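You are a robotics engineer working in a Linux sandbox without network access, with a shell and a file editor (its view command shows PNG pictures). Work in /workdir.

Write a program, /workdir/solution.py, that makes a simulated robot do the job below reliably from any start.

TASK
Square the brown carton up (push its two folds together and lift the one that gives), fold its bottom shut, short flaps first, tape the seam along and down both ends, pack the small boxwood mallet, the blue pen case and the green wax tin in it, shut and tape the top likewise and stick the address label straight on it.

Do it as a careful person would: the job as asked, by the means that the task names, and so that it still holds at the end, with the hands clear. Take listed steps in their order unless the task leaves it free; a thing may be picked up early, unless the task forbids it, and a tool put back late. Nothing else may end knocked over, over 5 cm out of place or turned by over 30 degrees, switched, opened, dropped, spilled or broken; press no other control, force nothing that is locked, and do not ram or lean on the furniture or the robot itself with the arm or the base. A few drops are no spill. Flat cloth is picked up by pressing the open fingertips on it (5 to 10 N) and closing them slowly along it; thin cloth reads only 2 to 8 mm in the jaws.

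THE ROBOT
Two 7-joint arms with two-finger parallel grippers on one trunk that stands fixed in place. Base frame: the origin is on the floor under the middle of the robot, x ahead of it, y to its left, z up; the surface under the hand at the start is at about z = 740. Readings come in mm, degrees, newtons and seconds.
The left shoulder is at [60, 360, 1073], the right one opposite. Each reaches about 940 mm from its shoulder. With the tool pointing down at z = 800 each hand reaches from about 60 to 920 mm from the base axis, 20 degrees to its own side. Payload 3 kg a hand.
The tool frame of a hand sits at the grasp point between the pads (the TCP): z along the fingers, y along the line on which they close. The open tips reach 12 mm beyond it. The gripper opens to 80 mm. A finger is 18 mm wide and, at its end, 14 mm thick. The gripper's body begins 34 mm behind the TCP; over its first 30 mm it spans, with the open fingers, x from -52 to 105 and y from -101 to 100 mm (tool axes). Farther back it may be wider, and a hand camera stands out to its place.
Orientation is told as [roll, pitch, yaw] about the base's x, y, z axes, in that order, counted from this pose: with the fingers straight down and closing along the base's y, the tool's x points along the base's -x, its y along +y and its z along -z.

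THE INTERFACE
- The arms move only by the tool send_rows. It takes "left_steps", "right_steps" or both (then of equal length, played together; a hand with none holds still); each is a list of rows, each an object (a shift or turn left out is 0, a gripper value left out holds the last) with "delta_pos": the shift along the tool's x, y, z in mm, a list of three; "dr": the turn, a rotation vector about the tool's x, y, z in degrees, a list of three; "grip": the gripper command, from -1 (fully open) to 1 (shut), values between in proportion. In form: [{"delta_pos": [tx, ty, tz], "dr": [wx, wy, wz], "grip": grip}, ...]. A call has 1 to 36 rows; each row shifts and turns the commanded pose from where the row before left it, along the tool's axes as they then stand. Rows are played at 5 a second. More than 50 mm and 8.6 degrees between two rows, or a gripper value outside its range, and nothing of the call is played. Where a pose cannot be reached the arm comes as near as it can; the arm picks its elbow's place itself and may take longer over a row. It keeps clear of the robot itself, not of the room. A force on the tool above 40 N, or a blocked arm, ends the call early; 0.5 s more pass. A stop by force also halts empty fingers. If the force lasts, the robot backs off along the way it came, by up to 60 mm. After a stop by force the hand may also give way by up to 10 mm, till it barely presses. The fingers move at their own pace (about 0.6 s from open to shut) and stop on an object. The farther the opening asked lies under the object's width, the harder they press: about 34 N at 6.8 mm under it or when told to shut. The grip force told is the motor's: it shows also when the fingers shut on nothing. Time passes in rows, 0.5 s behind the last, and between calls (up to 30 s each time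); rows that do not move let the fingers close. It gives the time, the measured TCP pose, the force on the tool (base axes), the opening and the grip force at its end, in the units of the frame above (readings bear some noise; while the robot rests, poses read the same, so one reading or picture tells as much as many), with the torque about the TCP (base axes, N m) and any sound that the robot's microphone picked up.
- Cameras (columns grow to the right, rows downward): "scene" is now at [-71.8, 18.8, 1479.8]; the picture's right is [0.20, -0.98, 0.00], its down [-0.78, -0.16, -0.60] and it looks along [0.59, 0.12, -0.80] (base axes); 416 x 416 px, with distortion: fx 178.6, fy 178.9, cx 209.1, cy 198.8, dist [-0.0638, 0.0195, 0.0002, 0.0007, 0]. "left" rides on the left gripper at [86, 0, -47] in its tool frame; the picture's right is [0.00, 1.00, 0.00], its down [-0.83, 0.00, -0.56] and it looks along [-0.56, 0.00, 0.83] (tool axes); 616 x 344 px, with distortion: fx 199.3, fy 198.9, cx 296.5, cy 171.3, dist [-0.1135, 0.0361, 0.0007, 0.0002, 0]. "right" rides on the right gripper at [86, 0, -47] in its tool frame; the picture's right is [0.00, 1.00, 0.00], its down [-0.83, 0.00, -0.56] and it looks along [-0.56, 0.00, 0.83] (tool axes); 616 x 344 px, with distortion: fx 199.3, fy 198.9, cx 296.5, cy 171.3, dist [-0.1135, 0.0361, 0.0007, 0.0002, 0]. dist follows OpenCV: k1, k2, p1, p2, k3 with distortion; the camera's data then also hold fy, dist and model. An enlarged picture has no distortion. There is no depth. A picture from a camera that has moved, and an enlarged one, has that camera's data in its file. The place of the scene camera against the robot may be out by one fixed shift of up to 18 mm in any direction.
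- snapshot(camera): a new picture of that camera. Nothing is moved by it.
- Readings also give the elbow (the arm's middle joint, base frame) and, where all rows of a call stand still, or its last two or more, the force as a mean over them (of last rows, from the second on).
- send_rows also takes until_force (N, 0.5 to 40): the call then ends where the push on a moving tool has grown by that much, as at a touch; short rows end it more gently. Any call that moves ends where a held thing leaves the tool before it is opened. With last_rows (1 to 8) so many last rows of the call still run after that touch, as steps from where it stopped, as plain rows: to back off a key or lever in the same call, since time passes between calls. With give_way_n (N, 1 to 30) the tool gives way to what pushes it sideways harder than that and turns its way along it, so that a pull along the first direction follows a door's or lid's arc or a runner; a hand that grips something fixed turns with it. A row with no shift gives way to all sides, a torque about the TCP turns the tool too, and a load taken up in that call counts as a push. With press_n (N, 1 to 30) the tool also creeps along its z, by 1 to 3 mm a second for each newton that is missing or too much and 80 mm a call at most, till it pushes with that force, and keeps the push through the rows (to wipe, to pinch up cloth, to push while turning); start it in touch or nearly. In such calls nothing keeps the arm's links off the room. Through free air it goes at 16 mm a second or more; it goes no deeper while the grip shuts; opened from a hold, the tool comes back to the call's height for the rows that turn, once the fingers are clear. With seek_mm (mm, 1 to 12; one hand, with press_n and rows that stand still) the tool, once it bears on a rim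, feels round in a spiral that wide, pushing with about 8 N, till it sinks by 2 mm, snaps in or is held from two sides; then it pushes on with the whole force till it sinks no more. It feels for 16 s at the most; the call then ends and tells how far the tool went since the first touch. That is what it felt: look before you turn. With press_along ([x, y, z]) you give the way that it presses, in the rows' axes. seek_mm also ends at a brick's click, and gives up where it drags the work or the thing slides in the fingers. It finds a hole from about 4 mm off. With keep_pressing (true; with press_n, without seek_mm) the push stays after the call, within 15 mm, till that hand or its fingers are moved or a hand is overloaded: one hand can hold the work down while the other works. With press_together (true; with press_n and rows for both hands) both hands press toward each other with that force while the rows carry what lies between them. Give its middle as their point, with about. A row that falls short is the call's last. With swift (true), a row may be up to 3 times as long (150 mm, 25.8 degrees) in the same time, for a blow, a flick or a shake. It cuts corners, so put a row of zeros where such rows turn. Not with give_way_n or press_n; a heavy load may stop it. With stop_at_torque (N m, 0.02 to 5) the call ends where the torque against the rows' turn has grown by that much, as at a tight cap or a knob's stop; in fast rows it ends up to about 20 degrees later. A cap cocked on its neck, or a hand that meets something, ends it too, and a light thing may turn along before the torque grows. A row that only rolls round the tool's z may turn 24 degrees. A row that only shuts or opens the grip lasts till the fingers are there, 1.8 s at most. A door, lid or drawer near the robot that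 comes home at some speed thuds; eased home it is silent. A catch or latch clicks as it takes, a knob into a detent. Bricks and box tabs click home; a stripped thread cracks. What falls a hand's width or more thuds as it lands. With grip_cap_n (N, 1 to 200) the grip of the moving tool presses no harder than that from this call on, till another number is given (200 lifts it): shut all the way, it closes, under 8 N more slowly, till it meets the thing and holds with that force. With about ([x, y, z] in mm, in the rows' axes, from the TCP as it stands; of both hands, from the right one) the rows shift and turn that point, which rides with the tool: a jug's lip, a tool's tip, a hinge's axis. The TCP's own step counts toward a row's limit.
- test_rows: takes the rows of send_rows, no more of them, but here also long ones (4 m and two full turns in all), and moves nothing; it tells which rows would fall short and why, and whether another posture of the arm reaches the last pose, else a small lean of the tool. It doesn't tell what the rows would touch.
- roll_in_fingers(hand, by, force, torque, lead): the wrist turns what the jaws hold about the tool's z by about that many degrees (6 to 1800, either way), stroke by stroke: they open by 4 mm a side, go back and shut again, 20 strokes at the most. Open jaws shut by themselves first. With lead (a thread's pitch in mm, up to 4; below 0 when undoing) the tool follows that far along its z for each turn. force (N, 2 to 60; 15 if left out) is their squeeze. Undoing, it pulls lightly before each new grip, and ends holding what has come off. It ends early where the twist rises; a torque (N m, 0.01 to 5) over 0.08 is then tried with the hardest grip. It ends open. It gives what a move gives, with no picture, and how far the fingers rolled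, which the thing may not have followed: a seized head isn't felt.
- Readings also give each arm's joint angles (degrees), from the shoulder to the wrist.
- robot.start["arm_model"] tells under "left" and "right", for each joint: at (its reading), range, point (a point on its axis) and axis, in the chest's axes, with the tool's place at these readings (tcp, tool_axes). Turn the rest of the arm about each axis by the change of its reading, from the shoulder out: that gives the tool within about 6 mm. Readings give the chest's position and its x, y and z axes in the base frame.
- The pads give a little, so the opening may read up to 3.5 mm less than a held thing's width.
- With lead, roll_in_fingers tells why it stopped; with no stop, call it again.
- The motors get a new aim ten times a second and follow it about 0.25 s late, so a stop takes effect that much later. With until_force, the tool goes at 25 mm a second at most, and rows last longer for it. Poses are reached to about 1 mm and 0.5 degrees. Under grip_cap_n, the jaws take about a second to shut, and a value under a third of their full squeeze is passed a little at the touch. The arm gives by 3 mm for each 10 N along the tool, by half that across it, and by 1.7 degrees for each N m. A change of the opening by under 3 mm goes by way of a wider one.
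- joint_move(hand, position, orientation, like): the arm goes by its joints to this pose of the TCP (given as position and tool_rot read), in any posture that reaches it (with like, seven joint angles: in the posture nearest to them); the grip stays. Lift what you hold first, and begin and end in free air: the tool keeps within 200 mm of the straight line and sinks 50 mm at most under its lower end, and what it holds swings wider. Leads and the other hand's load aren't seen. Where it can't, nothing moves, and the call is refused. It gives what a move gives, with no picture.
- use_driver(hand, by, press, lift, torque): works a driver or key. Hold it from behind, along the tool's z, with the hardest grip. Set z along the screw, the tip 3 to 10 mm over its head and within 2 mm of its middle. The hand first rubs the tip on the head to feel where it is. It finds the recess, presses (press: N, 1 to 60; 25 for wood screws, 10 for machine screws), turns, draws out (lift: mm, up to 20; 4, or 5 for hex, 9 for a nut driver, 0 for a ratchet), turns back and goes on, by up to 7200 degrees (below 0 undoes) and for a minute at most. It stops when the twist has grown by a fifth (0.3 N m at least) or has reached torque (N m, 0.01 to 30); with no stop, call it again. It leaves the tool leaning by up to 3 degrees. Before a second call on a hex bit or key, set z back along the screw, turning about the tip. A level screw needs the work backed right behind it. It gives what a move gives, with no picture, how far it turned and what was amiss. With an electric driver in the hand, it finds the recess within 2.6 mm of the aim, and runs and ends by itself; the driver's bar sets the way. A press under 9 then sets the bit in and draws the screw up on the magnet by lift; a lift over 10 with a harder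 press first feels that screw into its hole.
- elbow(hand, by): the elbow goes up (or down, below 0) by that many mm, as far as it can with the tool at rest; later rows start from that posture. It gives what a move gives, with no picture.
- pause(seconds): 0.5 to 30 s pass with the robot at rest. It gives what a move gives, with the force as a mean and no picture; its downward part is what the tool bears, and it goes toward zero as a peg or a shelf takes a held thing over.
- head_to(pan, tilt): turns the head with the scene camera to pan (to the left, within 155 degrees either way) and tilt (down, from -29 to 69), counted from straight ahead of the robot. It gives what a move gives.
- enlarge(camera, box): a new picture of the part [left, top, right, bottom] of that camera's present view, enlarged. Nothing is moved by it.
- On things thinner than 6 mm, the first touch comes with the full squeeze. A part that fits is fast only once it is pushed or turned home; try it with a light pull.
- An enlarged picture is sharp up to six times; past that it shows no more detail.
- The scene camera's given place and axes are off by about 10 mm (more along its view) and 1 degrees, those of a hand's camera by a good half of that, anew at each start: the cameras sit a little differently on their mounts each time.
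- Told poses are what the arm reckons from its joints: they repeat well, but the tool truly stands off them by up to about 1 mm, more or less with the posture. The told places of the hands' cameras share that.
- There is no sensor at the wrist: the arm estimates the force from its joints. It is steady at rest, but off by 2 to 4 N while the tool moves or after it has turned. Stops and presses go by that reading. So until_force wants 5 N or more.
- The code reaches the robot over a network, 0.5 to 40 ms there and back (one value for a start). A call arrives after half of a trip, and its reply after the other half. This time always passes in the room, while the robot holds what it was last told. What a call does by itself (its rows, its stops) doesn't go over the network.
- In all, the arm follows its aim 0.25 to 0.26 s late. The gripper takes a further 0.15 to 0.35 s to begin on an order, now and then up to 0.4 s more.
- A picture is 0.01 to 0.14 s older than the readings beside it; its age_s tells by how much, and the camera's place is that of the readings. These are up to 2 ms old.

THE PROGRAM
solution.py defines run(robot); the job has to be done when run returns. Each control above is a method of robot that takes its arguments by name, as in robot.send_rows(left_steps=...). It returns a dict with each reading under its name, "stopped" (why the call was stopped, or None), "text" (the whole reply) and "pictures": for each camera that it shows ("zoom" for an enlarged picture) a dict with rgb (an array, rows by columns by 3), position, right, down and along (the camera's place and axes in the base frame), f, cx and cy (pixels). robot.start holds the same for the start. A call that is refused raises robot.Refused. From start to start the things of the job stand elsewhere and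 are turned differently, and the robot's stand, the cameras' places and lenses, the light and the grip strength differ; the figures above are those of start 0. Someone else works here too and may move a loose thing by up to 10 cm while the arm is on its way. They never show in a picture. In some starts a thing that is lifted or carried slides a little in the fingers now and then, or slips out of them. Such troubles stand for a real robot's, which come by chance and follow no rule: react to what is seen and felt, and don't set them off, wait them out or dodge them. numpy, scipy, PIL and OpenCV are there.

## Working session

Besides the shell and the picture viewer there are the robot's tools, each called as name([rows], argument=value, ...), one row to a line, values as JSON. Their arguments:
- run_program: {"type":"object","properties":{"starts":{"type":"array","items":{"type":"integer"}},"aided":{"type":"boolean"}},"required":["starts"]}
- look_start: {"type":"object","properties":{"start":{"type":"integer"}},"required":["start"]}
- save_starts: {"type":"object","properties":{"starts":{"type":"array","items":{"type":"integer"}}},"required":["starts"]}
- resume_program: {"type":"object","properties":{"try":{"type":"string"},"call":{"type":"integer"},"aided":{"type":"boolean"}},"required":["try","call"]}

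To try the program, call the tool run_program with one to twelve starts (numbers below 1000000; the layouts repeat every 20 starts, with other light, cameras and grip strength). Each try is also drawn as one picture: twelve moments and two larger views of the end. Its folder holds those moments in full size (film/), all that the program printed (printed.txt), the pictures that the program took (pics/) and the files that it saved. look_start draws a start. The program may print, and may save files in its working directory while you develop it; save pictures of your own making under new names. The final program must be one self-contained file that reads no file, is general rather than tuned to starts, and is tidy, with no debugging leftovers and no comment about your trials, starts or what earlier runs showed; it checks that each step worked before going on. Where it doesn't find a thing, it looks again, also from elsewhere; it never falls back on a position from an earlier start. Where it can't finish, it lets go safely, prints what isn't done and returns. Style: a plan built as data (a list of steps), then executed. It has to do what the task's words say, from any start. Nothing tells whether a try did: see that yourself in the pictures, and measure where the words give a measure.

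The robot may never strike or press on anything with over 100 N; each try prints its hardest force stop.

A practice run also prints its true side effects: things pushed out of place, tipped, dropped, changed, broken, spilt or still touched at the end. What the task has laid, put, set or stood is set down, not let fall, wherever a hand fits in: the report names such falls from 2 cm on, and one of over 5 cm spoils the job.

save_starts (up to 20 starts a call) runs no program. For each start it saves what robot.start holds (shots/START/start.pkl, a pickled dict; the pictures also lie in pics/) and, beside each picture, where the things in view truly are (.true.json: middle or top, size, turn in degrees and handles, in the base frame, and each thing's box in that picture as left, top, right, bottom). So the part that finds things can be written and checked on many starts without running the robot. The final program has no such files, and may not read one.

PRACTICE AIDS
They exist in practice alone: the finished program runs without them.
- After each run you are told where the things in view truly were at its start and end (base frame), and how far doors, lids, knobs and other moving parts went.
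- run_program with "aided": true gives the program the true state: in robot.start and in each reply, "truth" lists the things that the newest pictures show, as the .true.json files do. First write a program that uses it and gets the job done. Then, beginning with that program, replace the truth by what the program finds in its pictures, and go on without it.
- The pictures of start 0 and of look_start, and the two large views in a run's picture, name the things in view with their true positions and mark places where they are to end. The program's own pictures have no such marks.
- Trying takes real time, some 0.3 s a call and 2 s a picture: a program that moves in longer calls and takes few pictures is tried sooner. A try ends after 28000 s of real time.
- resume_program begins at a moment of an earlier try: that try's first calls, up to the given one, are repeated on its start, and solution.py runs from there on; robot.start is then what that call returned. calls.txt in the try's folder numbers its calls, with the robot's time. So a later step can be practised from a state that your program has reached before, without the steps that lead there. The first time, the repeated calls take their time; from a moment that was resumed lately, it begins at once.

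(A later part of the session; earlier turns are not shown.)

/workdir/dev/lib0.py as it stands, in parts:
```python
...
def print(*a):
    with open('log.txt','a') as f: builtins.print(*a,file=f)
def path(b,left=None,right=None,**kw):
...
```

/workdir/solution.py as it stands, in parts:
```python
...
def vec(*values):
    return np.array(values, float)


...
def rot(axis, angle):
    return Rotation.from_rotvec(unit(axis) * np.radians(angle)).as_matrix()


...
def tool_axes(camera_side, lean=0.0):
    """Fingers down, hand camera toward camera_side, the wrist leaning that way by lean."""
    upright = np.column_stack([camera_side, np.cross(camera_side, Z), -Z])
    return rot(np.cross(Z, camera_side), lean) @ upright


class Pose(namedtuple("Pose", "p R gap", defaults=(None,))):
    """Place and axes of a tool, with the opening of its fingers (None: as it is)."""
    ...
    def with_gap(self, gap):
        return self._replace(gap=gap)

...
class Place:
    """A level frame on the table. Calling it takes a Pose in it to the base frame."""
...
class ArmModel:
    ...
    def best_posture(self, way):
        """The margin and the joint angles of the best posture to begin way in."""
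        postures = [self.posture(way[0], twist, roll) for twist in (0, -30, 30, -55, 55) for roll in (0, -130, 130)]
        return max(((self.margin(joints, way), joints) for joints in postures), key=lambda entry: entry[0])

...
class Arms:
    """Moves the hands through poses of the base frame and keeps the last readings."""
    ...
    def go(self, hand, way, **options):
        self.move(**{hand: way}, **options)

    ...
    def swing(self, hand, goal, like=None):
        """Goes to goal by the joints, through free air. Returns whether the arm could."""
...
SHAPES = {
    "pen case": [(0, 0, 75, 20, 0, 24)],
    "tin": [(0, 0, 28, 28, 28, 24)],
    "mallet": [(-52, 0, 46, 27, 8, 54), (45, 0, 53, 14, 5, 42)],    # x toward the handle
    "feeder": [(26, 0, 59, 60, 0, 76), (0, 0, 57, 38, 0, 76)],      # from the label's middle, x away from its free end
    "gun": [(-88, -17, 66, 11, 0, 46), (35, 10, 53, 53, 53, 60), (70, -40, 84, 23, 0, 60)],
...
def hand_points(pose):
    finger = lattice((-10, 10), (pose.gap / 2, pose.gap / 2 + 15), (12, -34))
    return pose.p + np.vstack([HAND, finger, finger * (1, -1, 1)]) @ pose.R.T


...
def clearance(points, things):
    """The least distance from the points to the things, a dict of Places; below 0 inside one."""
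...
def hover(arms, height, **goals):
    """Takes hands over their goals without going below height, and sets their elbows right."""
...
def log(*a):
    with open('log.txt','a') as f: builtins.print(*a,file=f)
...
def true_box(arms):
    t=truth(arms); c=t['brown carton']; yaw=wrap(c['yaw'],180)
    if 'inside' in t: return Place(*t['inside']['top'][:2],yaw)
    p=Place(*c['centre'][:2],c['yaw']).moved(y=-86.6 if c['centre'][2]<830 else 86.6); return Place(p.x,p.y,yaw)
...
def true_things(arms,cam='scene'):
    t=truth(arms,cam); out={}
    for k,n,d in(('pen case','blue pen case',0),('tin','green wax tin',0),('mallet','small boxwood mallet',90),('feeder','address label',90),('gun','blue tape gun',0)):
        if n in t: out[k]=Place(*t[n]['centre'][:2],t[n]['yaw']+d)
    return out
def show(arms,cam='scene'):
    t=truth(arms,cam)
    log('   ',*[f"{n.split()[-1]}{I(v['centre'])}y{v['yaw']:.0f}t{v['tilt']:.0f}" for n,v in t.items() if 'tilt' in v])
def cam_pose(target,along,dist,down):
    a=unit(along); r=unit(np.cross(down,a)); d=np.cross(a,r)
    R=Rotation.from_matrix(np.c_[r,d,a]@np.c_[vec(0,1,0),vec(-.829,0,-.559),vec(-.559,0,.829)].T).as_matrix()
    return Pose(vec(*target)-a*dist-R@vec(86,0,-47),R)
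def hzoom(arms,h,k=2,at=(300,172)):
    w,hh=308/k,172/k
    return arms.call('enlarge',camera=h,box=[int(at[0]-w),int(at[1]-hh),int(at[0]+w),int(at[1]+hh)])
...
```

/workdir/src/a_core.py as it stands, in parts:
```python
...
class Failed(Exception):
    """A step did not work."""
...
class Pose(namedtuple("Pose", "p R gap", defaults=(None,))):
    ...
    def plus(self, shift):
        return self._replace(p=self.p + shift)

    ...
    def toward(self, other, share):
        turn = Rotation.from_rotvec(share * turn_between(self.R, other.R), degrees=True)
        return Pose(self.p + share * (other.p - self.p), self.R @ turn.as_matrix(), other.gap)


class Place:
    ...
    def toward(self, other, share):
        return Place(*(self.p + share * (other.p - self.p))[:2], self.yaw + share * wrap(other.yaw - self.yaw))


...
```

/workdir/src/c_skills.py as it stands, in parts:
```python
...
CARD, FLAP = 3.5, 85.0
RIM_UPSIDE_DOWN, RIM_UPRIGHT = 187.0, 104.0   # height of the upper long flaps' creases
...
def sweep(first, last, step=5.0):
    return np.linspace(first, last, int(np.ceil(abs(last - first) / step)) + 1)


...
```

View /workdir/start0/pics/000_scene.png

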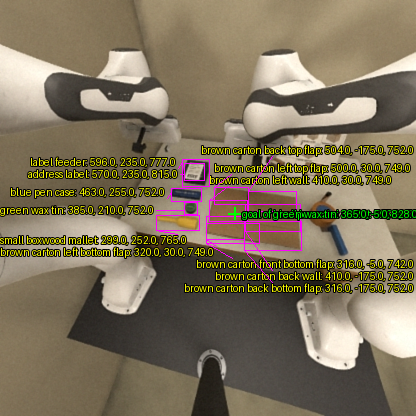

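```bash
cd /workdir && (sed -n '/^def run(/,$p' runs/014_start0/solution.py; sed -n '/^def run(/,$p' runs/024_start0/solution.py) > dev/old_square.txt; cat runs/048_start0/log.txt | cut -c1-200
dev/mk - <<'E'
def run(robot):
    arms=Arms(robot); box=true_box(arms); th=true_things(arms); F=th['feeder']; M=arms.model['left']
    R=rot(Y,35-90)@tool_axes(Y,-30)
    at=lambda x,z,g=None: F(Pose(vec(x,0,z),R,g))
    way=[at(-80,190,36),at(-80,150),at(-80,110),at(-80,82),at(-49,82)]
    m,q=M.best_posture(way); log(m,q); log(arms.swing('left',way[0],q))
    p=cam_pose(F.at((-20,0,110)),(-.1,1,-.35),330,Z); log(p.p); hover(arms,280,right=p); arms.go('right',p)
    arms.go('left',way[:-1],step=20); arms.go('left',way[-1],step=6); hzoom(arms,'right',3)
    arms.go('left',[at(-49,82,g) for g in(28,20,12,6,0,0,0)]); hzoom(arms,'right',3); show(arms,'right')
    for x,z in((-55,95),(-55,120),(-60,160),(-70,220)):
        arms.go('left',at(x,z),step=5,dwell=2); hzoom(arms,'right',2); show(arms,'right')
    hzoom(arms,'left',1.05)
E
python3 - <<'E'
import sys; sys.path.insert(0,'/workdir')
import solution as s, numpy as np
F=s.Place(571,263,-11)
for d in(s.Z,-s.Z):
    p=s.cam_pose(F.at((-20,0,110)),(-.1,1,-.35),330,d); print(p.p,p.R.round(2), s.hand_points(p.with_gap(80)).min(0))
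E
```

```text
16.82154598140131 [ -13.09761404   -8.32431801   30.          157.17845402 -125.67631962
   34.0177373    48.35302087]
5 swing t614 l[493,278,930] F[-1,0,0] g80 q[-12,-8,29,157,-126,34,48] C[549,77,792]y0t90 bt:90 ft:90 lb:90 lt:90 lw:90 
True
6 hover t618 r[553,94,1020] F[3,-1,5] g52 
7 swing t620 r[551,94,1020] F[2,1,3] g52 q[27,24,2,118,116,77,34] 
8 run t621 r[553,95,907] F[3,-1,5] g52 C[550,78,792]y0t90 stopped in row 4 (right hand): the arm was blocked (hand on something outside); the commanded pose is now the measured one
[572.72356811  53.25506212 972.42613699] [[ 0.08 -1.   -0.06]
 [-0.8  -0.1   0.6 ]
 [-0.6   0.   -0.8 ]] [ 471.66328323 -142.07073349  946.55646642]
[575.67066056  23.78413758 887.38146905] [[ 0.03  1.   -0.1 ]
 [-0.25  0.1   0.96]
 [ 0.97  0.    0.26]] [ 476.93984931 -242.26179601  777.4974473 ]
```

resume_program(try="047_start0", call=307, aided=true)

```text
start 0: the program ran to its end; ended at 640 s after 24 calls; force stops 0; side effects: order label is still touched; picture: runs/049_start0/film.png
truly, at the start (base frame, mm): brown carton middle [410.0, -5.0, 742.0], turned -90.0 degrees; small boxwood mallet middle [299.0, 252.0, 765.0], turned 0.0 degrees; brown carton inside top [365.0, -5.0, 828.0], turned -90.0 degrees; blue pen case middle [463.0, 255.0, 752.0], turned -88.0 degrees; green wax tin middle [385.0, 210.0, 752.0], turned -90.0 degrees; address label middle [570.0, 235.0, 815.0], turned -90.0 degrees; brown carton left wall middle [410.0, 30.0, 749.0], turned to 2.0 degrees (shut 90.0, open 0.0); brown carton left bottom flap middle [320.0, 30.0, 749.0], turned to 0.0 degrees (shut 90.0, open 0.0); brown carton left top flap middle [500.0, 30.0, 749.0], turned to 0.0 degrees (shut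 90.0, open 0.0); brown carton front bottom flap middle [316.0, -5.0, 742.0], turned to 0.0 degrees (shut 90.0, open 0.0); brown carton front top flap middle [504.0, -5.0, 742.0], turned to 0.0 degrees (shut 90.0, open 0.0); brown carton back wall middle [410.0, -175.0, 752.0], turned to 178.0 degrees (shut 90.0, open 0.0); label feeder middle [596.0, 235.0, 777.0], turned -90.0 degrees; brown carton back bottom flap middle [316.0, -175.0, 752.0], turned to 0.0 degrees (shut 90.0, open 0.0); brown carton back top flap middle [504.0, -175.0, 752.0], turned to 0.0 degrees (shut 90.0, open 0.0)
truly, at the end (base frame, mm): brown carton middle [549.0, 77.0, 792.0], turned 0.0 degrees; address label middle [539.0, 269.0, 921.0], turned -102.0 degrees; brown carton front top flap middle [549.0, 34.0, 843.0], turned to 90.3 degrees (shut 90.0, open 0.0); brown carton right top flap middle [628.0, -10.0, 839.0], turned to 90.0 degrees (shut 90.0, open 0.0); brown carton back top flap middle [550.0, -54.0, 843.0], turned to 90.2 degrees (shut 90.0, open 0.0); brown carton left top flap middle [471.0, -10.0, 839.0], turned to 90.0 degrees (shut 90.0, open 0.0); label feeder middle [596.0, 258.0, 777.0], turned -101.0 degrees; brown carton right wall middle [671.0, -10.0, 792.0], turned to 89.9 degrees (shut 90.0, open 0.0); brown carton front bottom flap middle [549.0, 34.0, 742.0], turned to 90.0 degrees (shut 90.0, open 0.0); brown carton left wall middle [427.0, -11.0, 792.0], turned to 89.9 degrees (shut 90.0, open 0.0); leaflet middle [809.0, -290.0, 873.0], turned -90.0 degrees
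truly, parts that move: brown carton left wall turns from 90 (shut) to 0 (open) degrees: 2 at the start, 2 to 89.9 on the way, 89.9 at the end; brown carton left bottom flap turns from 90 (shut) to 0 (open) degrees: 0 at the start, 0 to 0 on the way, 0 at the end; brown carton left top flap turns from 90 (shut) to 0 (open) degrees: 0 at the start, 0 to 90 on the way, 90 at the end; brown carton front bottom flap turns from 90 (shut) to 0 (open) degrees: 0 at the start, 0 to 90 on the way, 90 at the end; brown carton front top flap turns from 90 (shut) to 0 (open) degrees: 0 at the start, 0 to 90.3 on the way, 90.3 at the end; brown carton back wall turns from 90 (shut) to 0 (open) degrees: 178 at the start, 90.1 to 178 on the way, 90.1 at the end; brown carton back bottom flap turns from 90 (shut) to 0 (open) degrees: 0 at the start, 0 to 0 on the way, 0 at the end; brown carton back top flap turns from 90 (shut) to 0 (open) degrees: 0 at the start, 0 to 90.2 on the way, 90.2 at the end
```

```bash
cd /workdir && dev/out 3
```

```text
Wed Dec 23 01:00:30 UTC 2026
16.620676410535264 [ -10.48120441   -7.42050853   30.          157.37932359 -117.30961591
   39.38589315   43.20065345]
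3 swing t614 l[493,278,930] F[0,0,0] g80 q[-7,-7,27,157,-118,40,43] C[549,77,792]y0t90 bt:90 fb:90 ft:90 lt:90 lw:90 
True
[572.72356811  53.25506212 972.42613699]
4 hover t617 r[573,54,1020] F[-1,0,0] g52 
5 run t618 r[574,53,973] F[0,0,1] g52 
6 run t621 l[492,278,822] F[1,0,-1] g36 
7 run t622 l[522,273,822] F[0,1,0] g36 
9 run t630 l[522,273,826] F[-5,2,10] g7 
    carton[549,77,792]y0t90 label[571,263,820]y-101t0 feeder[596,258,777]y-101t0 leaflet[809,-290,873]y-90t0
12 run t631 l[517,274,836] F[-1,-1,1] g0 rt:90 
    carton[549,77,792]y0t90 label[565,264,826]y-102t0 feeder[596,258,777]y-101t0 leaflet[809,-290,873]y-90t0
15 run t633 l[516,275,860] F[1,0,1] g0 
    carton[549,77,792]y0t90 label[563,265,838]y-101t24 feeder[596,258,777]y-101t0 leaflet[809,-290,873]y-90t0
18 run t636 l[511,275,900] F[0,0,1] g0 
    carton[549,77,792]y0t90 label[547,268,862]y-102t47 feeder[596,258,777]y-101t0 leaflet[809,-290,873]y-90t0
21 run t640 l[502,276,960] F[1,-1,-1] g0 
    carton[549,77,792]y0t90 label[539,269,921]y-102t47 feeder[596,258,777]y-101t0 leaflet[809,-290,873]y-90t0
331 639.8 s enlarge
```

View /workdir/view/m.png

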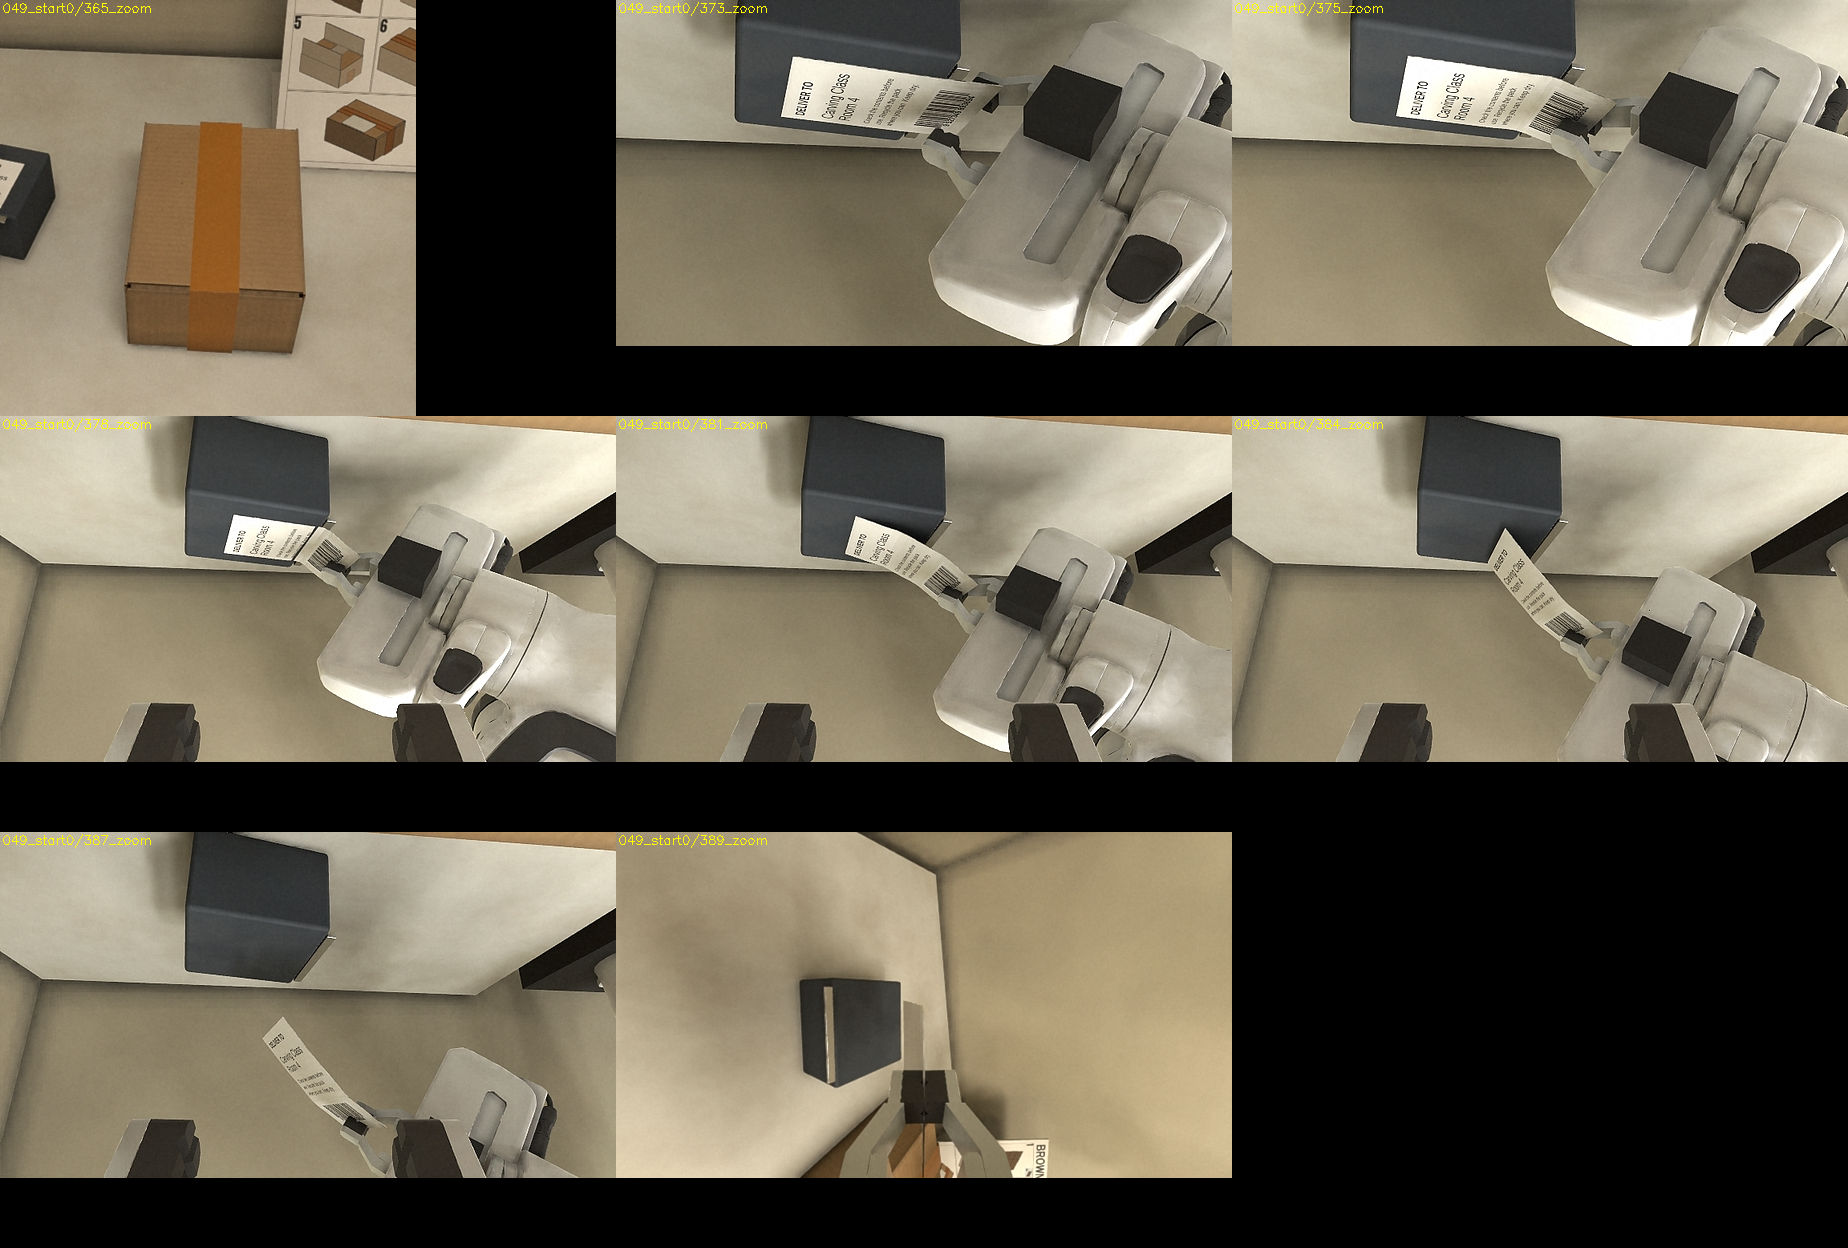

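```bash
cd /workdir
dev/mk - <<'E'
def run(robot):
    arms=Arms(robot); box=Place(549,-10,0); M=arms.model['left']; top=105.5
    def at(x,z,pitch=35,g=None): return box(Pose(vec(x,42,top+z),rot(Y,pitch-90)@tool_axes(Y,-30),g))
    far=15
    p=cam_pose(box.at((-45,42,top+25)),(-.25,1,-.3),260,Z); hover(arms,280,right=p); arms.go('right',p)
    arms.go('left',[at(far-76,130),at(far-76,92)],step=20,dwell=3); hzoom(arms,'right',3); show(arms,'right')
    for x,z,pt in((-77,76,35),(-90,58,38),(-101,30,42)):
        arms.go('left',at(far+x,z,pt),step=4,dwell=2); hzoom(arms,'right',3); show(arms,'right')
    def dab(x,z,g=24): 
        R=tool_axes(X,10); return box(Pose(vec(x,42,top+z)-R@vec(9,0,12),R,g))
    hover(arms,280,right=dab(far+20,40)); arms.go('right',[dab(far+20,40),dab(far-2,8)])
    for x in(-2,-18,-34):
        arms.go('right',[dab(far+x,5),dab(far+x,-3)],step=4,dwell=2); arms.go('right',dab(far+x,6))
    arms.go('right',dab(far+20,40)); hover(arms,280,right=p); arms.go('right',p); hzoom(arms,'right',3)
    arms.go('left',[at(far-101,30,42,g) for g in(5,10,14)],dwell=3); hzoom(arms,'right',3)
    for x,z in((-108,28),(-120,28),(-150,40)):
        arms.go('left',at(far+x,z,42),step=3,dwell=2); hzoom(arms,'right',3); show(arms,'right')
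E
python3 - <<'E'
import sys; sys.path.insert(0,'/workdir')
from solution import *
SHAPES['shut']=[(0,0,124,89,0,106)]
box=Place(549,-10,0);top=105.5
def at(x,z,pitch=35,g=0): return box(Pose(vec(x,42,top+z),rot(Y,pitch-90)@tool_axes(Y,-30),g))
for a in((-86,30,42),(-86,30,42,14),(-93,28,42,14),(-75,58,38)): print(clearance(hand_points(at(*a)),{'shut':box}))
p=cam_pose(box.at((-45,42,top+25)),(-.25,1,-.3),260,Z); print(p.p,clearance(hand_points(p.with_gap(80)),{'shut':box}),hand_points(p.with_gap(80)).max(0))
E
```

```text
8.053365343367318
2.8513515650255385
0.8513515650255385
12.059241442210123
[ 541.22386193 -116.89544771  962.06417098] 100.44367310115115 [ 660.51278053  -88.6514934  1190.66721164]
```

resume_program(try="049_start0", call=331, aided=true)

```text
start 0: the program ran to its end; ended at 682 s after 37 calls; force stops 0; side effects: none; picture: runs/050_start0/film.png
truly, at the start (base frame, mm): brown carton middle [410.0, -5.0, 742.0], turned -90.0 degrees; small boxwood mallet middle [299.0, 252.0, 765.0], turned 0.0 degrees; brown carton inside top [365.0, -5.0, 828.0], turned -90.0 degrees; blue pen case middle [463.0, 255.0, 752.0], turned -88.0 degrees; green wax tin middle [385.0, 210.0, 752.0], turned -90.0 degrees; address label middle [570.0, 235.0, 815.0], turned -90.0 degrees; brown carton left wall middle [410.0, 30.0, 749.0], turned to 2.0 degrees (shut 90.0, open 0.0); brown carton left bottom flap middle [320.0, 30.0, 749.0], turned to 0.0 degrees (shut 90.0, open 0.0); brown carton left top flap middle [500.0, 30.0, 749.0], turned to 0.0 degrees (shut 90.0, open 0.0); brown carton front bottom flap middle [316.0, -5.0, 742.0], turned to 0.0 degrees (shut 90.0, open 0.0); brown carton front top flap middle [504.0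, -5.0, 742.0], turned to 0.0 degrees (shut 90.0, open 0.0); brown carton back wall middle [410.0, -175.0, 752.0], turned to 178.0 degrees (shut 90.0, open 0.0); label feeder middle [596.0, 235.0, 777.0], turned -90.0 degrees; brown carton back bottom flap middle [316.0, -175.0, 752.0], turned to 0.0 degrees (shut 90.0, open 0.0); brown carton back top flap middle [504.0, -175.0, 752.0], turned to 0.0 degrees (shut 90.0, open 0.0)
truly, at the end (base frame, mm): brown carton middle [547.0, 77.0, 792.0], turned 0.0 degrees; address label middle [506.0, 32.0, 845.0], turned -91.0 degrees; brown carton left wall middle [426.0, -11.0, 792.0], turned to 89.8 degrees (shut 90.0, open 0.0); brown carton back top flap middle [548.0, -54.0, 843.0], turned to 90.0 degrees (shut 90.0, open 0.0); brown carton front top flap middle [547.0, 33.0, 843.0], turned to 90.1 degrees (shut 90.0, open 0.0); brown carton back wall middle [548.0, -97.0, 793.0], turned to 90.2 degrees (shut 90.0, open 0.0); brown carton right top flap middle [626.0, -10.0, 839.0], turned to 89.9 degrees (shut 90.0, open 0.0); brown carton front bottom flap middle [547.0, 33.0, 742.0], turned to 90.0 degrees (shut 90.0, open 0.0); brown carton right wall middle [669.0, -10.0, 792.0], turned to 89.8 degrees (shut 90.0, open 0.0); label feeder middle [596.0, 258.0, 777.0], turned -101.0 degrees; leaflet middle [809.0, -290.0, 873.0], turned -90.0 degrees; blue tape gun middle [423.0, -415.0, 769.0], turned 10.0 degrees
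truly, parts that move: brown carton left wall turns from 90 (shut) to 0 (open) degrees: 2 at the start, 2 to 89.9 on the way, 89.8 at the end; brown carton left bottom flap turns from 90 (shut) to 0 (open) degrees: 0 at the start, 0 to 0 on the way, 0 at the end; brown carton left top flap turns from 90 (shut) to 0 (open) degrees: 0 at the start, 0 to 90 on the way, 89.8 at the end; brown carton front bottom flap turns from 90 (shut) to 0 (open) degrees: 0 at the start, 0 to 90 on the way, 90 at the end; brown carton front top flap turns from 90 (shut) to 0 (open) degrees: 0 at the start, 0 to 90.3 on the way, 90.1 at the end; brown carton back wall turns from 90 (shut) to 0 (open) degrees: 178 at the start, 90.1 to 178 on the way, 90.2 at the end; brown carton back bottom flap turns from 90 (shut) to 0 (open) degrees: 0 at the start, 0 to 0 on the way, 0 at the end; brown carton back top flap turns from 90 (shut) to 0 (open) degrees: 0 at the start, 0 to 90.2 on the way, 90 at the end
```

```bash
cd /workdir && dev/out 3
```

```text
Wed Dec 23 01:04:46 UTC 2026
1 hover t642 r[542,-117,1020] F[0,1,0] g52 C[549,77,792]y0t90 bt:90 fb:90 ft:90 lt:90 lw:90 
2 run t644 r[541,-117,962] F[0,1,0] g52 
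3 run t648 l[488,33,937] F[0,0,0] g0 
    carton[549,77,792]y0t90 label[525,32,898]y-91t47 feeder[596,258,777]y-101t0 leaflet[809,-290,873]y-90t0 gun[423,-415,769]y10t0
6 run t650 l[487,32,922] F[0,0,1] g0 
    carton[549,77,792]y0t90 label[524,32,884]y-91t46 feeder[596,258,777]y-101t0 leaflet[809,-290,873]y-90t0 gun[423,-415,769]y10t0
9 run t652 l[474,32,903] F[0,0,2] g0 
    carton[549,77,792]y0t90 label[519,32,875]y-91t32 feeder[596,258,777]y-101t0 leaflet[809,-290,873]y-90t0 gun[423,-415,769]y10t0
12 run t655 l[463,32,875] F[1,0,0] g0 C[548,77,792]y0t90 
    carton[548,77,792]y0t90 label[511,33,861]y-91t8 feeder[596,258,777]y-101t0 leaflet[809,-290,873]y-90t0 gun[423,-415,769]y10t0
15 hover t658 r[577,32,1020] F[-1,0,0] g24 rt:90 
16 run t659 r[555,32,868] F[0,1,1] g24 
17 run t661 r[555,32,859] F[-2,-1,7] g24 
18 run t662 r[555,32,865] F[0,1,-1] g24 
19 run t664 r[539,32,859] F[-2,0,7] g24 
20 run t665 r[540,32,865] F[0,0,0] g24 
21 run t667 r[523,32,859] F[-2,0,7] g24 C[547,77,792]y0t90 
22 run t668 lF[-2,0,7] r[522,32,863] F[1,2,-5] g24 C[547,76,792]y0t90 
23 run t669 r[577,31,899] F[0,0,1] g24 C[547,77,792]y0t90 
24 hover t672 r[541,-118,1020] F[0,1,1] g24 
25 run t673 r[541,-116,963] F[0,0,1] g24 
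27 run t675 l[463,32,876] F[0,0,1] g14 
29 run t677 l[456,32,874] F[0,-1,0] g14 
    carton[547,77,792]y0t90 label[508,33,856]y-91t11 feeder[596,258,777]y-101t0 leaflet[809,-290,873]y-90t0 gun[423,-415,769]y10t0
32 run t678 l[445,32,874] F[1,1,0] g14 
    carton[547,77,792]y0t90 label[506,32,845]y-91t1 feeder[596,258,777]y-101t0 leaflet[809,-290,873]y-90t0 gun[423,-415,769]y10t0
35 run t682 l[414,32,886] F[0,0,1] g14 
    carton[547,77,792]y0t90 label[506,32,845]y-91t1 feeder[596,258,777]y-101t0 leaflet[809,-290,873]y-90t0 gun[423,-415,769]y10t0
368 681.6 s snapshot
```

View /workdir/view/m.png

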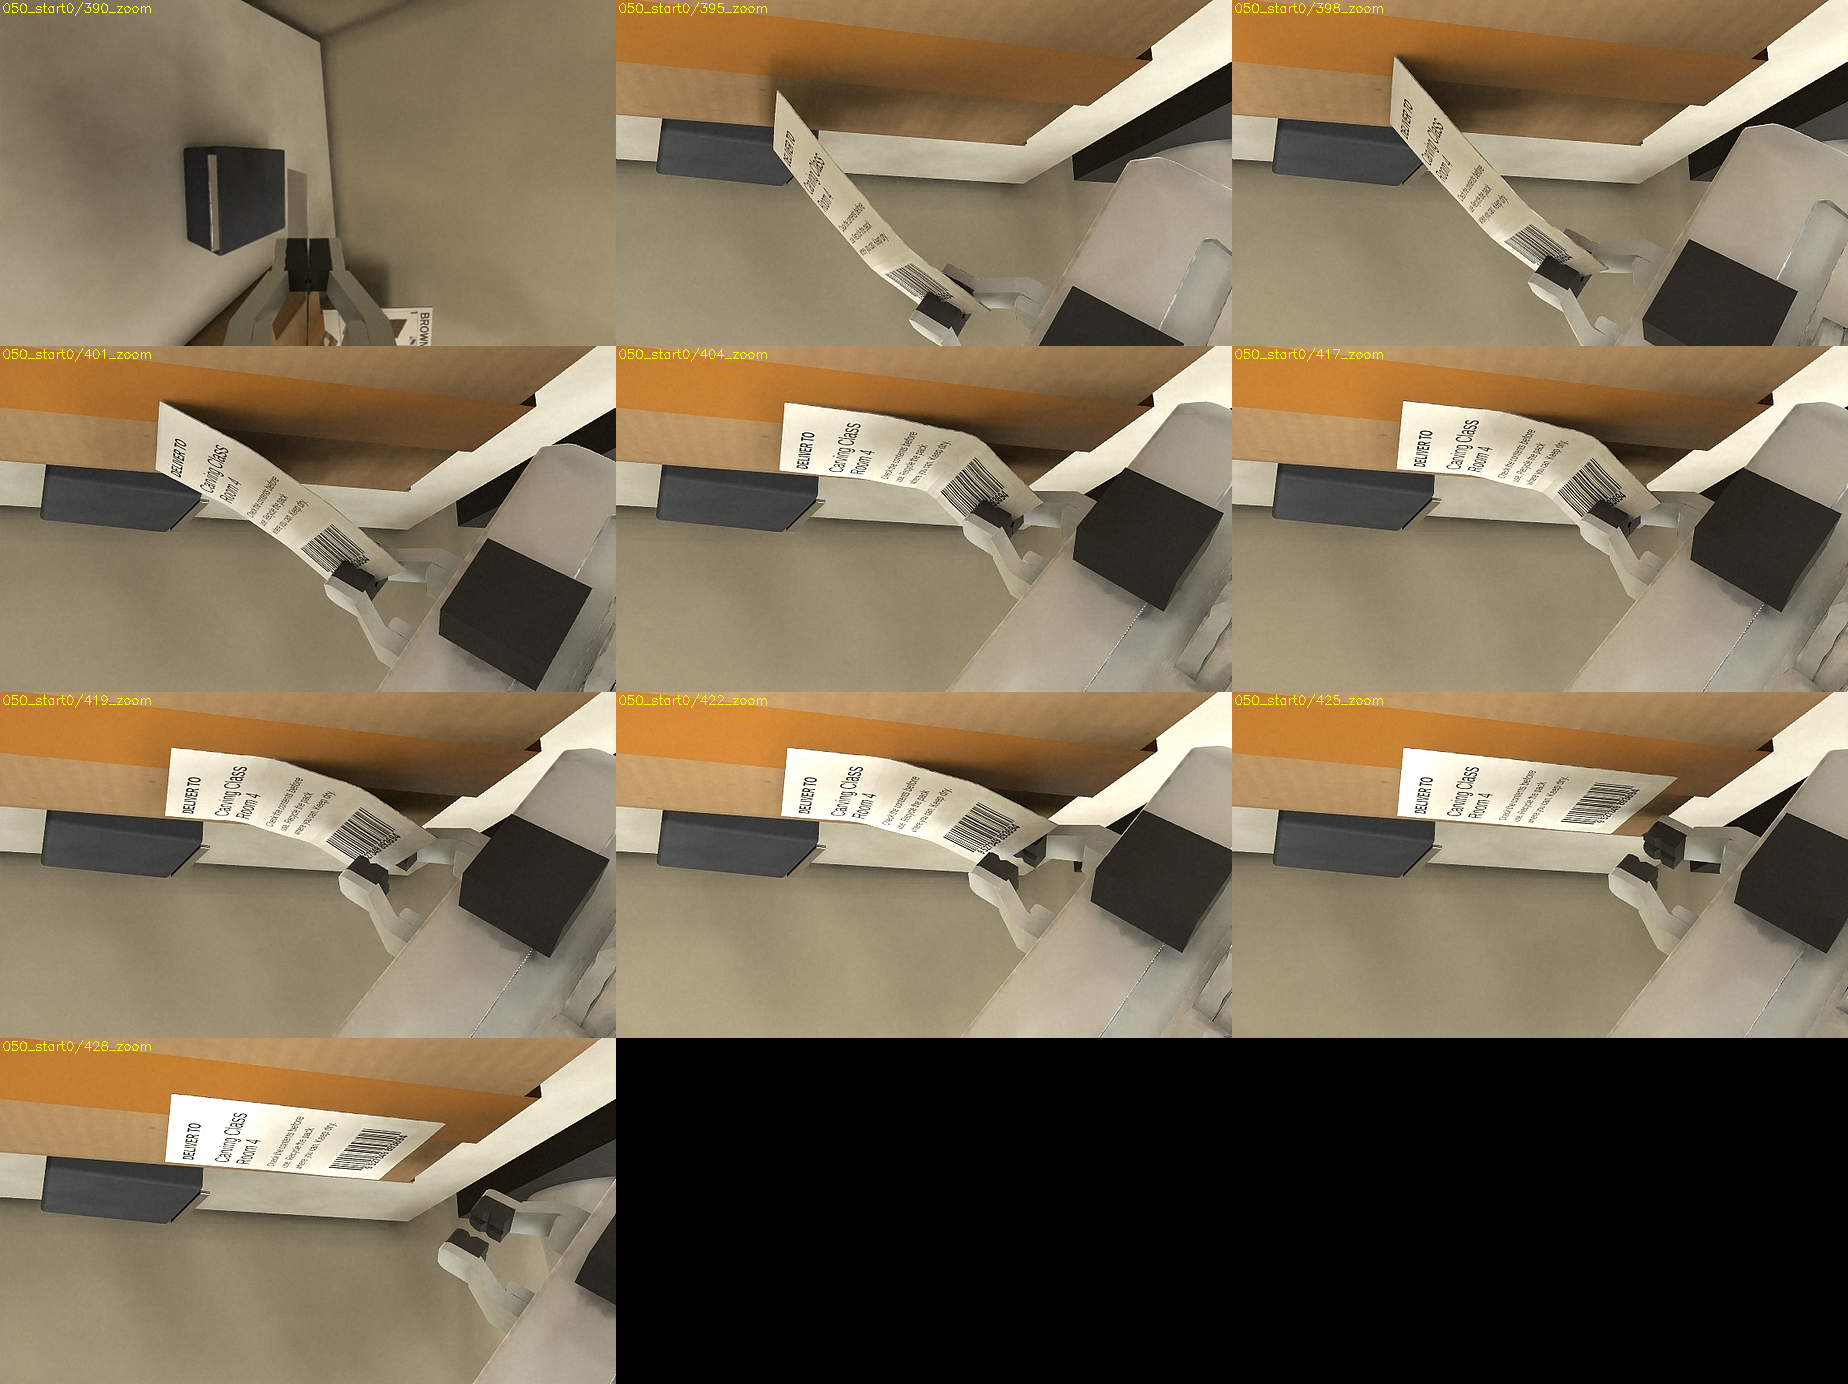

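```bash
cd /workdir
cat > src/e_label.py <<'E'


# ---------------------------------------------------------------- the label

TOP = RIM_UPRIGHT + CARD / 2
LABEL_END, LABEL_SIDE = 10.0, 44.5   # where its far end is laid in the carton's Place: on the left flap


def pinching_label(x, y, z, grasp, pitch=35, gap=None):
    """One finger over the label and one under it; grasp tells the camera's side and the wrist's lean."""
    side, lean = grasp
    return Pose(vec(x, y, z), rot(Y, pitch - 90) @ tool_axes(side * Y, side * lean), gap)


def take_label(arms, feeder, box):
    """Peels the label off by its free end; returns the grasp."""
    def way(grasp):
        picking = [feeder(pinching_label(x, 0, z, grasp, gap=36)) for x, z in ((-80, 220), (-80, 150), (-80, 84), (-52, 84))]
        laying = box(pinching_label(LABEL_END - 76, LABEL_SIDE, TOP + 130, grasp))
        return picking + [picking[0].toward(laying, share) for share in sweep(0, 1, 0.1)] + [laying.plus(-100 * Z)]

    rated = {(side, lean): arms.model["left"].best_posture(way((side, lean))) for side in (1, -1) for lean in (-30, -15, 15, 30)}
    grasp = max(rated, key=lambda key: rated[key][0])
    above, *down, pinch = way(grasp)[:4]
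    if not arms.swing("left", above, rated[grasp][1]):
        raise Failed("the left hand cannot come at the label")
    arms.go("left", [above] + down, step=25)
    arms.go("left", [pinch] + [pinch.with_gap(gap) for gap in (24, 12, 0)], step=6, dwell=3)
    arms.go("left", [feeder(pinching_label(x, 0, z, grasp)) for x, z in ((-57, 97), (-57, 120), (-60, 160))], step=6)
    arms.go("left", above.plus(20 * Z).with_gap(0), step=20)
    return grasp


def on_label(box, x, z, gap=24):
    R = tool_axes(X, 10)
    return box(Pose(vec(LABEL_END + x, LABEL_SIDE, TOP + z) - R @ vec(9, 0, 12), R, gap))


def lay_label(arms, box, grasp):
    """Lays the label from its far end, has the right hand press that end and draws the fingers off."""
    def at(x, z, pitch, gap=None):
        return box(pinching_label(LABEL_END + x, LABEL_SIDE, TOP + z, grasp, pitch, gap))

    arms.go("left", [at(-79, 135, 35), at(-79, 92, 35)], step=25, turn=5, dwell=3)
    arms.go("left", [at(-80, 77, 35), at(-92, 58, 38), at(-102, 33, 44)], step=4)
    hover(arms, 260, right=on_label(box, 30, 40))
    arms.go("right", [on_label(box, 30, 40), on_label(box, -8, 8)])
    arms.go("right", on_label(box, -8, -4), step=4, dwell=3)
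    arms.go("left", at(-102, 33, 44, 14), dwell=3)
    arms.go("left", at(-125, 33, 44), step=3)
    arms.go("left", [at(-140, 60, 44), at(-140, 160, 44)])
    arms.go("right", on_label(box, -8, 8), step=6)


def press_label(arms, box):
    for gap, places in ((8, sweep(-6, -108, 13)), (44, sweep(-108, -6, 13))):
        arms.go("right", on_label(box, places[0], 8, gap), dwell=2)
        arms.go("right", [on_label(box, x, z, gap) for x in places for z in (6, 1, -4, -4, -4, 6)])
E
cat dev/layouts.py; cat dev/vis.py; python3 dev/layouts.py; ls view | head -50
```

```text
import json,glob,numpy as np,cv2,sys
sys.path.insert(0,'dev')
from vis import *
ims=[]
for s in range(20):
    c=load(f'shots/{s}/pics/000_scene.png')
    im=ortho(c,(0,0,750),(0,-1,0),(1,0,0),(-600,700),(150,1100),s=.36,grid=0)
    for y in range(-600,701,200): cv2.line(im,(int((y+600)*.36),0),(int((y+600)*.36),8),(0,255,255),1)
    for x in range(200,1101,200): cv2.putText(im,str(x),(0,int((1100-x)*.36)),0,.35,(0,255,255),1)
    cv2.drawMarker(im,(int(600*.36),int(600*.36)),(0,255,0),0,8)
    cv2.putText(im,str(s),(420,20),0,.6,(0,0,255),2)
    ims.append(im)
cv2.imwrite('view/a.png',np.vstack([np.hstack(ims[i:i+4]) for i in range(0,20,4)]))
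import sys; sys.path.insert(0,'/workdir/dev')
import numpy as np, cv2, json
from lib0 import proj,V,unit,rot,rpy
def load(f):
    c=json.load(open(f[:-4]+'.json'))
    for k in('position','right','down','along'): c[k]=np.array(c[k])
    c['rgb']=cv2.imread(f)[:,:,::-1].copy(); return c
def ortho(c,o,u,v,ur,vr,s=2,grid=20):
    us=np.arange(ur[0],ur[1],1/s); vs=np.arange(vr[1],vr[0],-1/s)
    U,W=np.meshgrid(us,vs); P=V(*o)+U.reshape(-1,1)*V(*u)+W.reshape(-1,1)*V(*v)
    q=proj(c,P).astype(np.float32).reshape(len(vs),len(us),2)
    im=cv2.remap(c['rgb'][:,:,::-1].copy(),q[...,0],q[...,1],cv2.INTER_CUBIC)
    if grid:
        ov=im.copy()
        for a in range(int(np.ceil(ur[0]/grid))*grid,ur[1],grid):
            x=int((a-ur[0])*s); cv2.line(ov,(x,0),(x,im.shape[0]),(0,255,0) if a else (0,0,255),1)
        for a in range(int(np.ceil(vr[0]/grid))*grid,vr[1],grid):
            y=int((vr[1]-a)*s); cv2.line(ov,(0,y),(im.shape[1],y),(0,255,0) if a else (0,0,255),1)
        im=cv2.addWeighted(im,.75,ov,.25,0)
        for a in range(int(np.ceil(ur[0]/grid))*grid,ur[1],grid): cv2.putText(im,str(a),(int((a-ur[0])*s)+1,10),0,.35,(0,255,255),1)
        for a in range(int(np.ceil(vr[0]/grid))*grid,vr[1],grid): cv2.putText(im,str(a),(1,int((vr[1]-a)*s)-1),0,.35,(0,255,255),1)
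    return im
def ray(c,px):
    px=np.atleast_2d(np.array(px,float))
    K=np.array([[c['f'],0,c['cx']],[0,c.get('fy',c['f']),c['cy']],[0,0,1]])
    n=cv2.undistortPoints(px.reshape(-1,1,2),K,np.array(c.get('dist',[0]*5),float)).reshape(-1,2)
    return n[:,:1]*c['right']+n[:,1:]*c['down']+c['along']
def onz(c,px,z):
    d=ray(c,px); return c['position']+d*((z-c['position'][2])/d[:,2:])
def tri(obs):
    A=np.zeros((3,3));B=np.zeros(3)
    for c,px in obs:
        d=unit(ray(c,px)[0]); M=np.eye(3)-np.outer(d,d); A+=M; B+=M@c['position']
    return np.linalg.solve(A,B)
a.png
m.png
```

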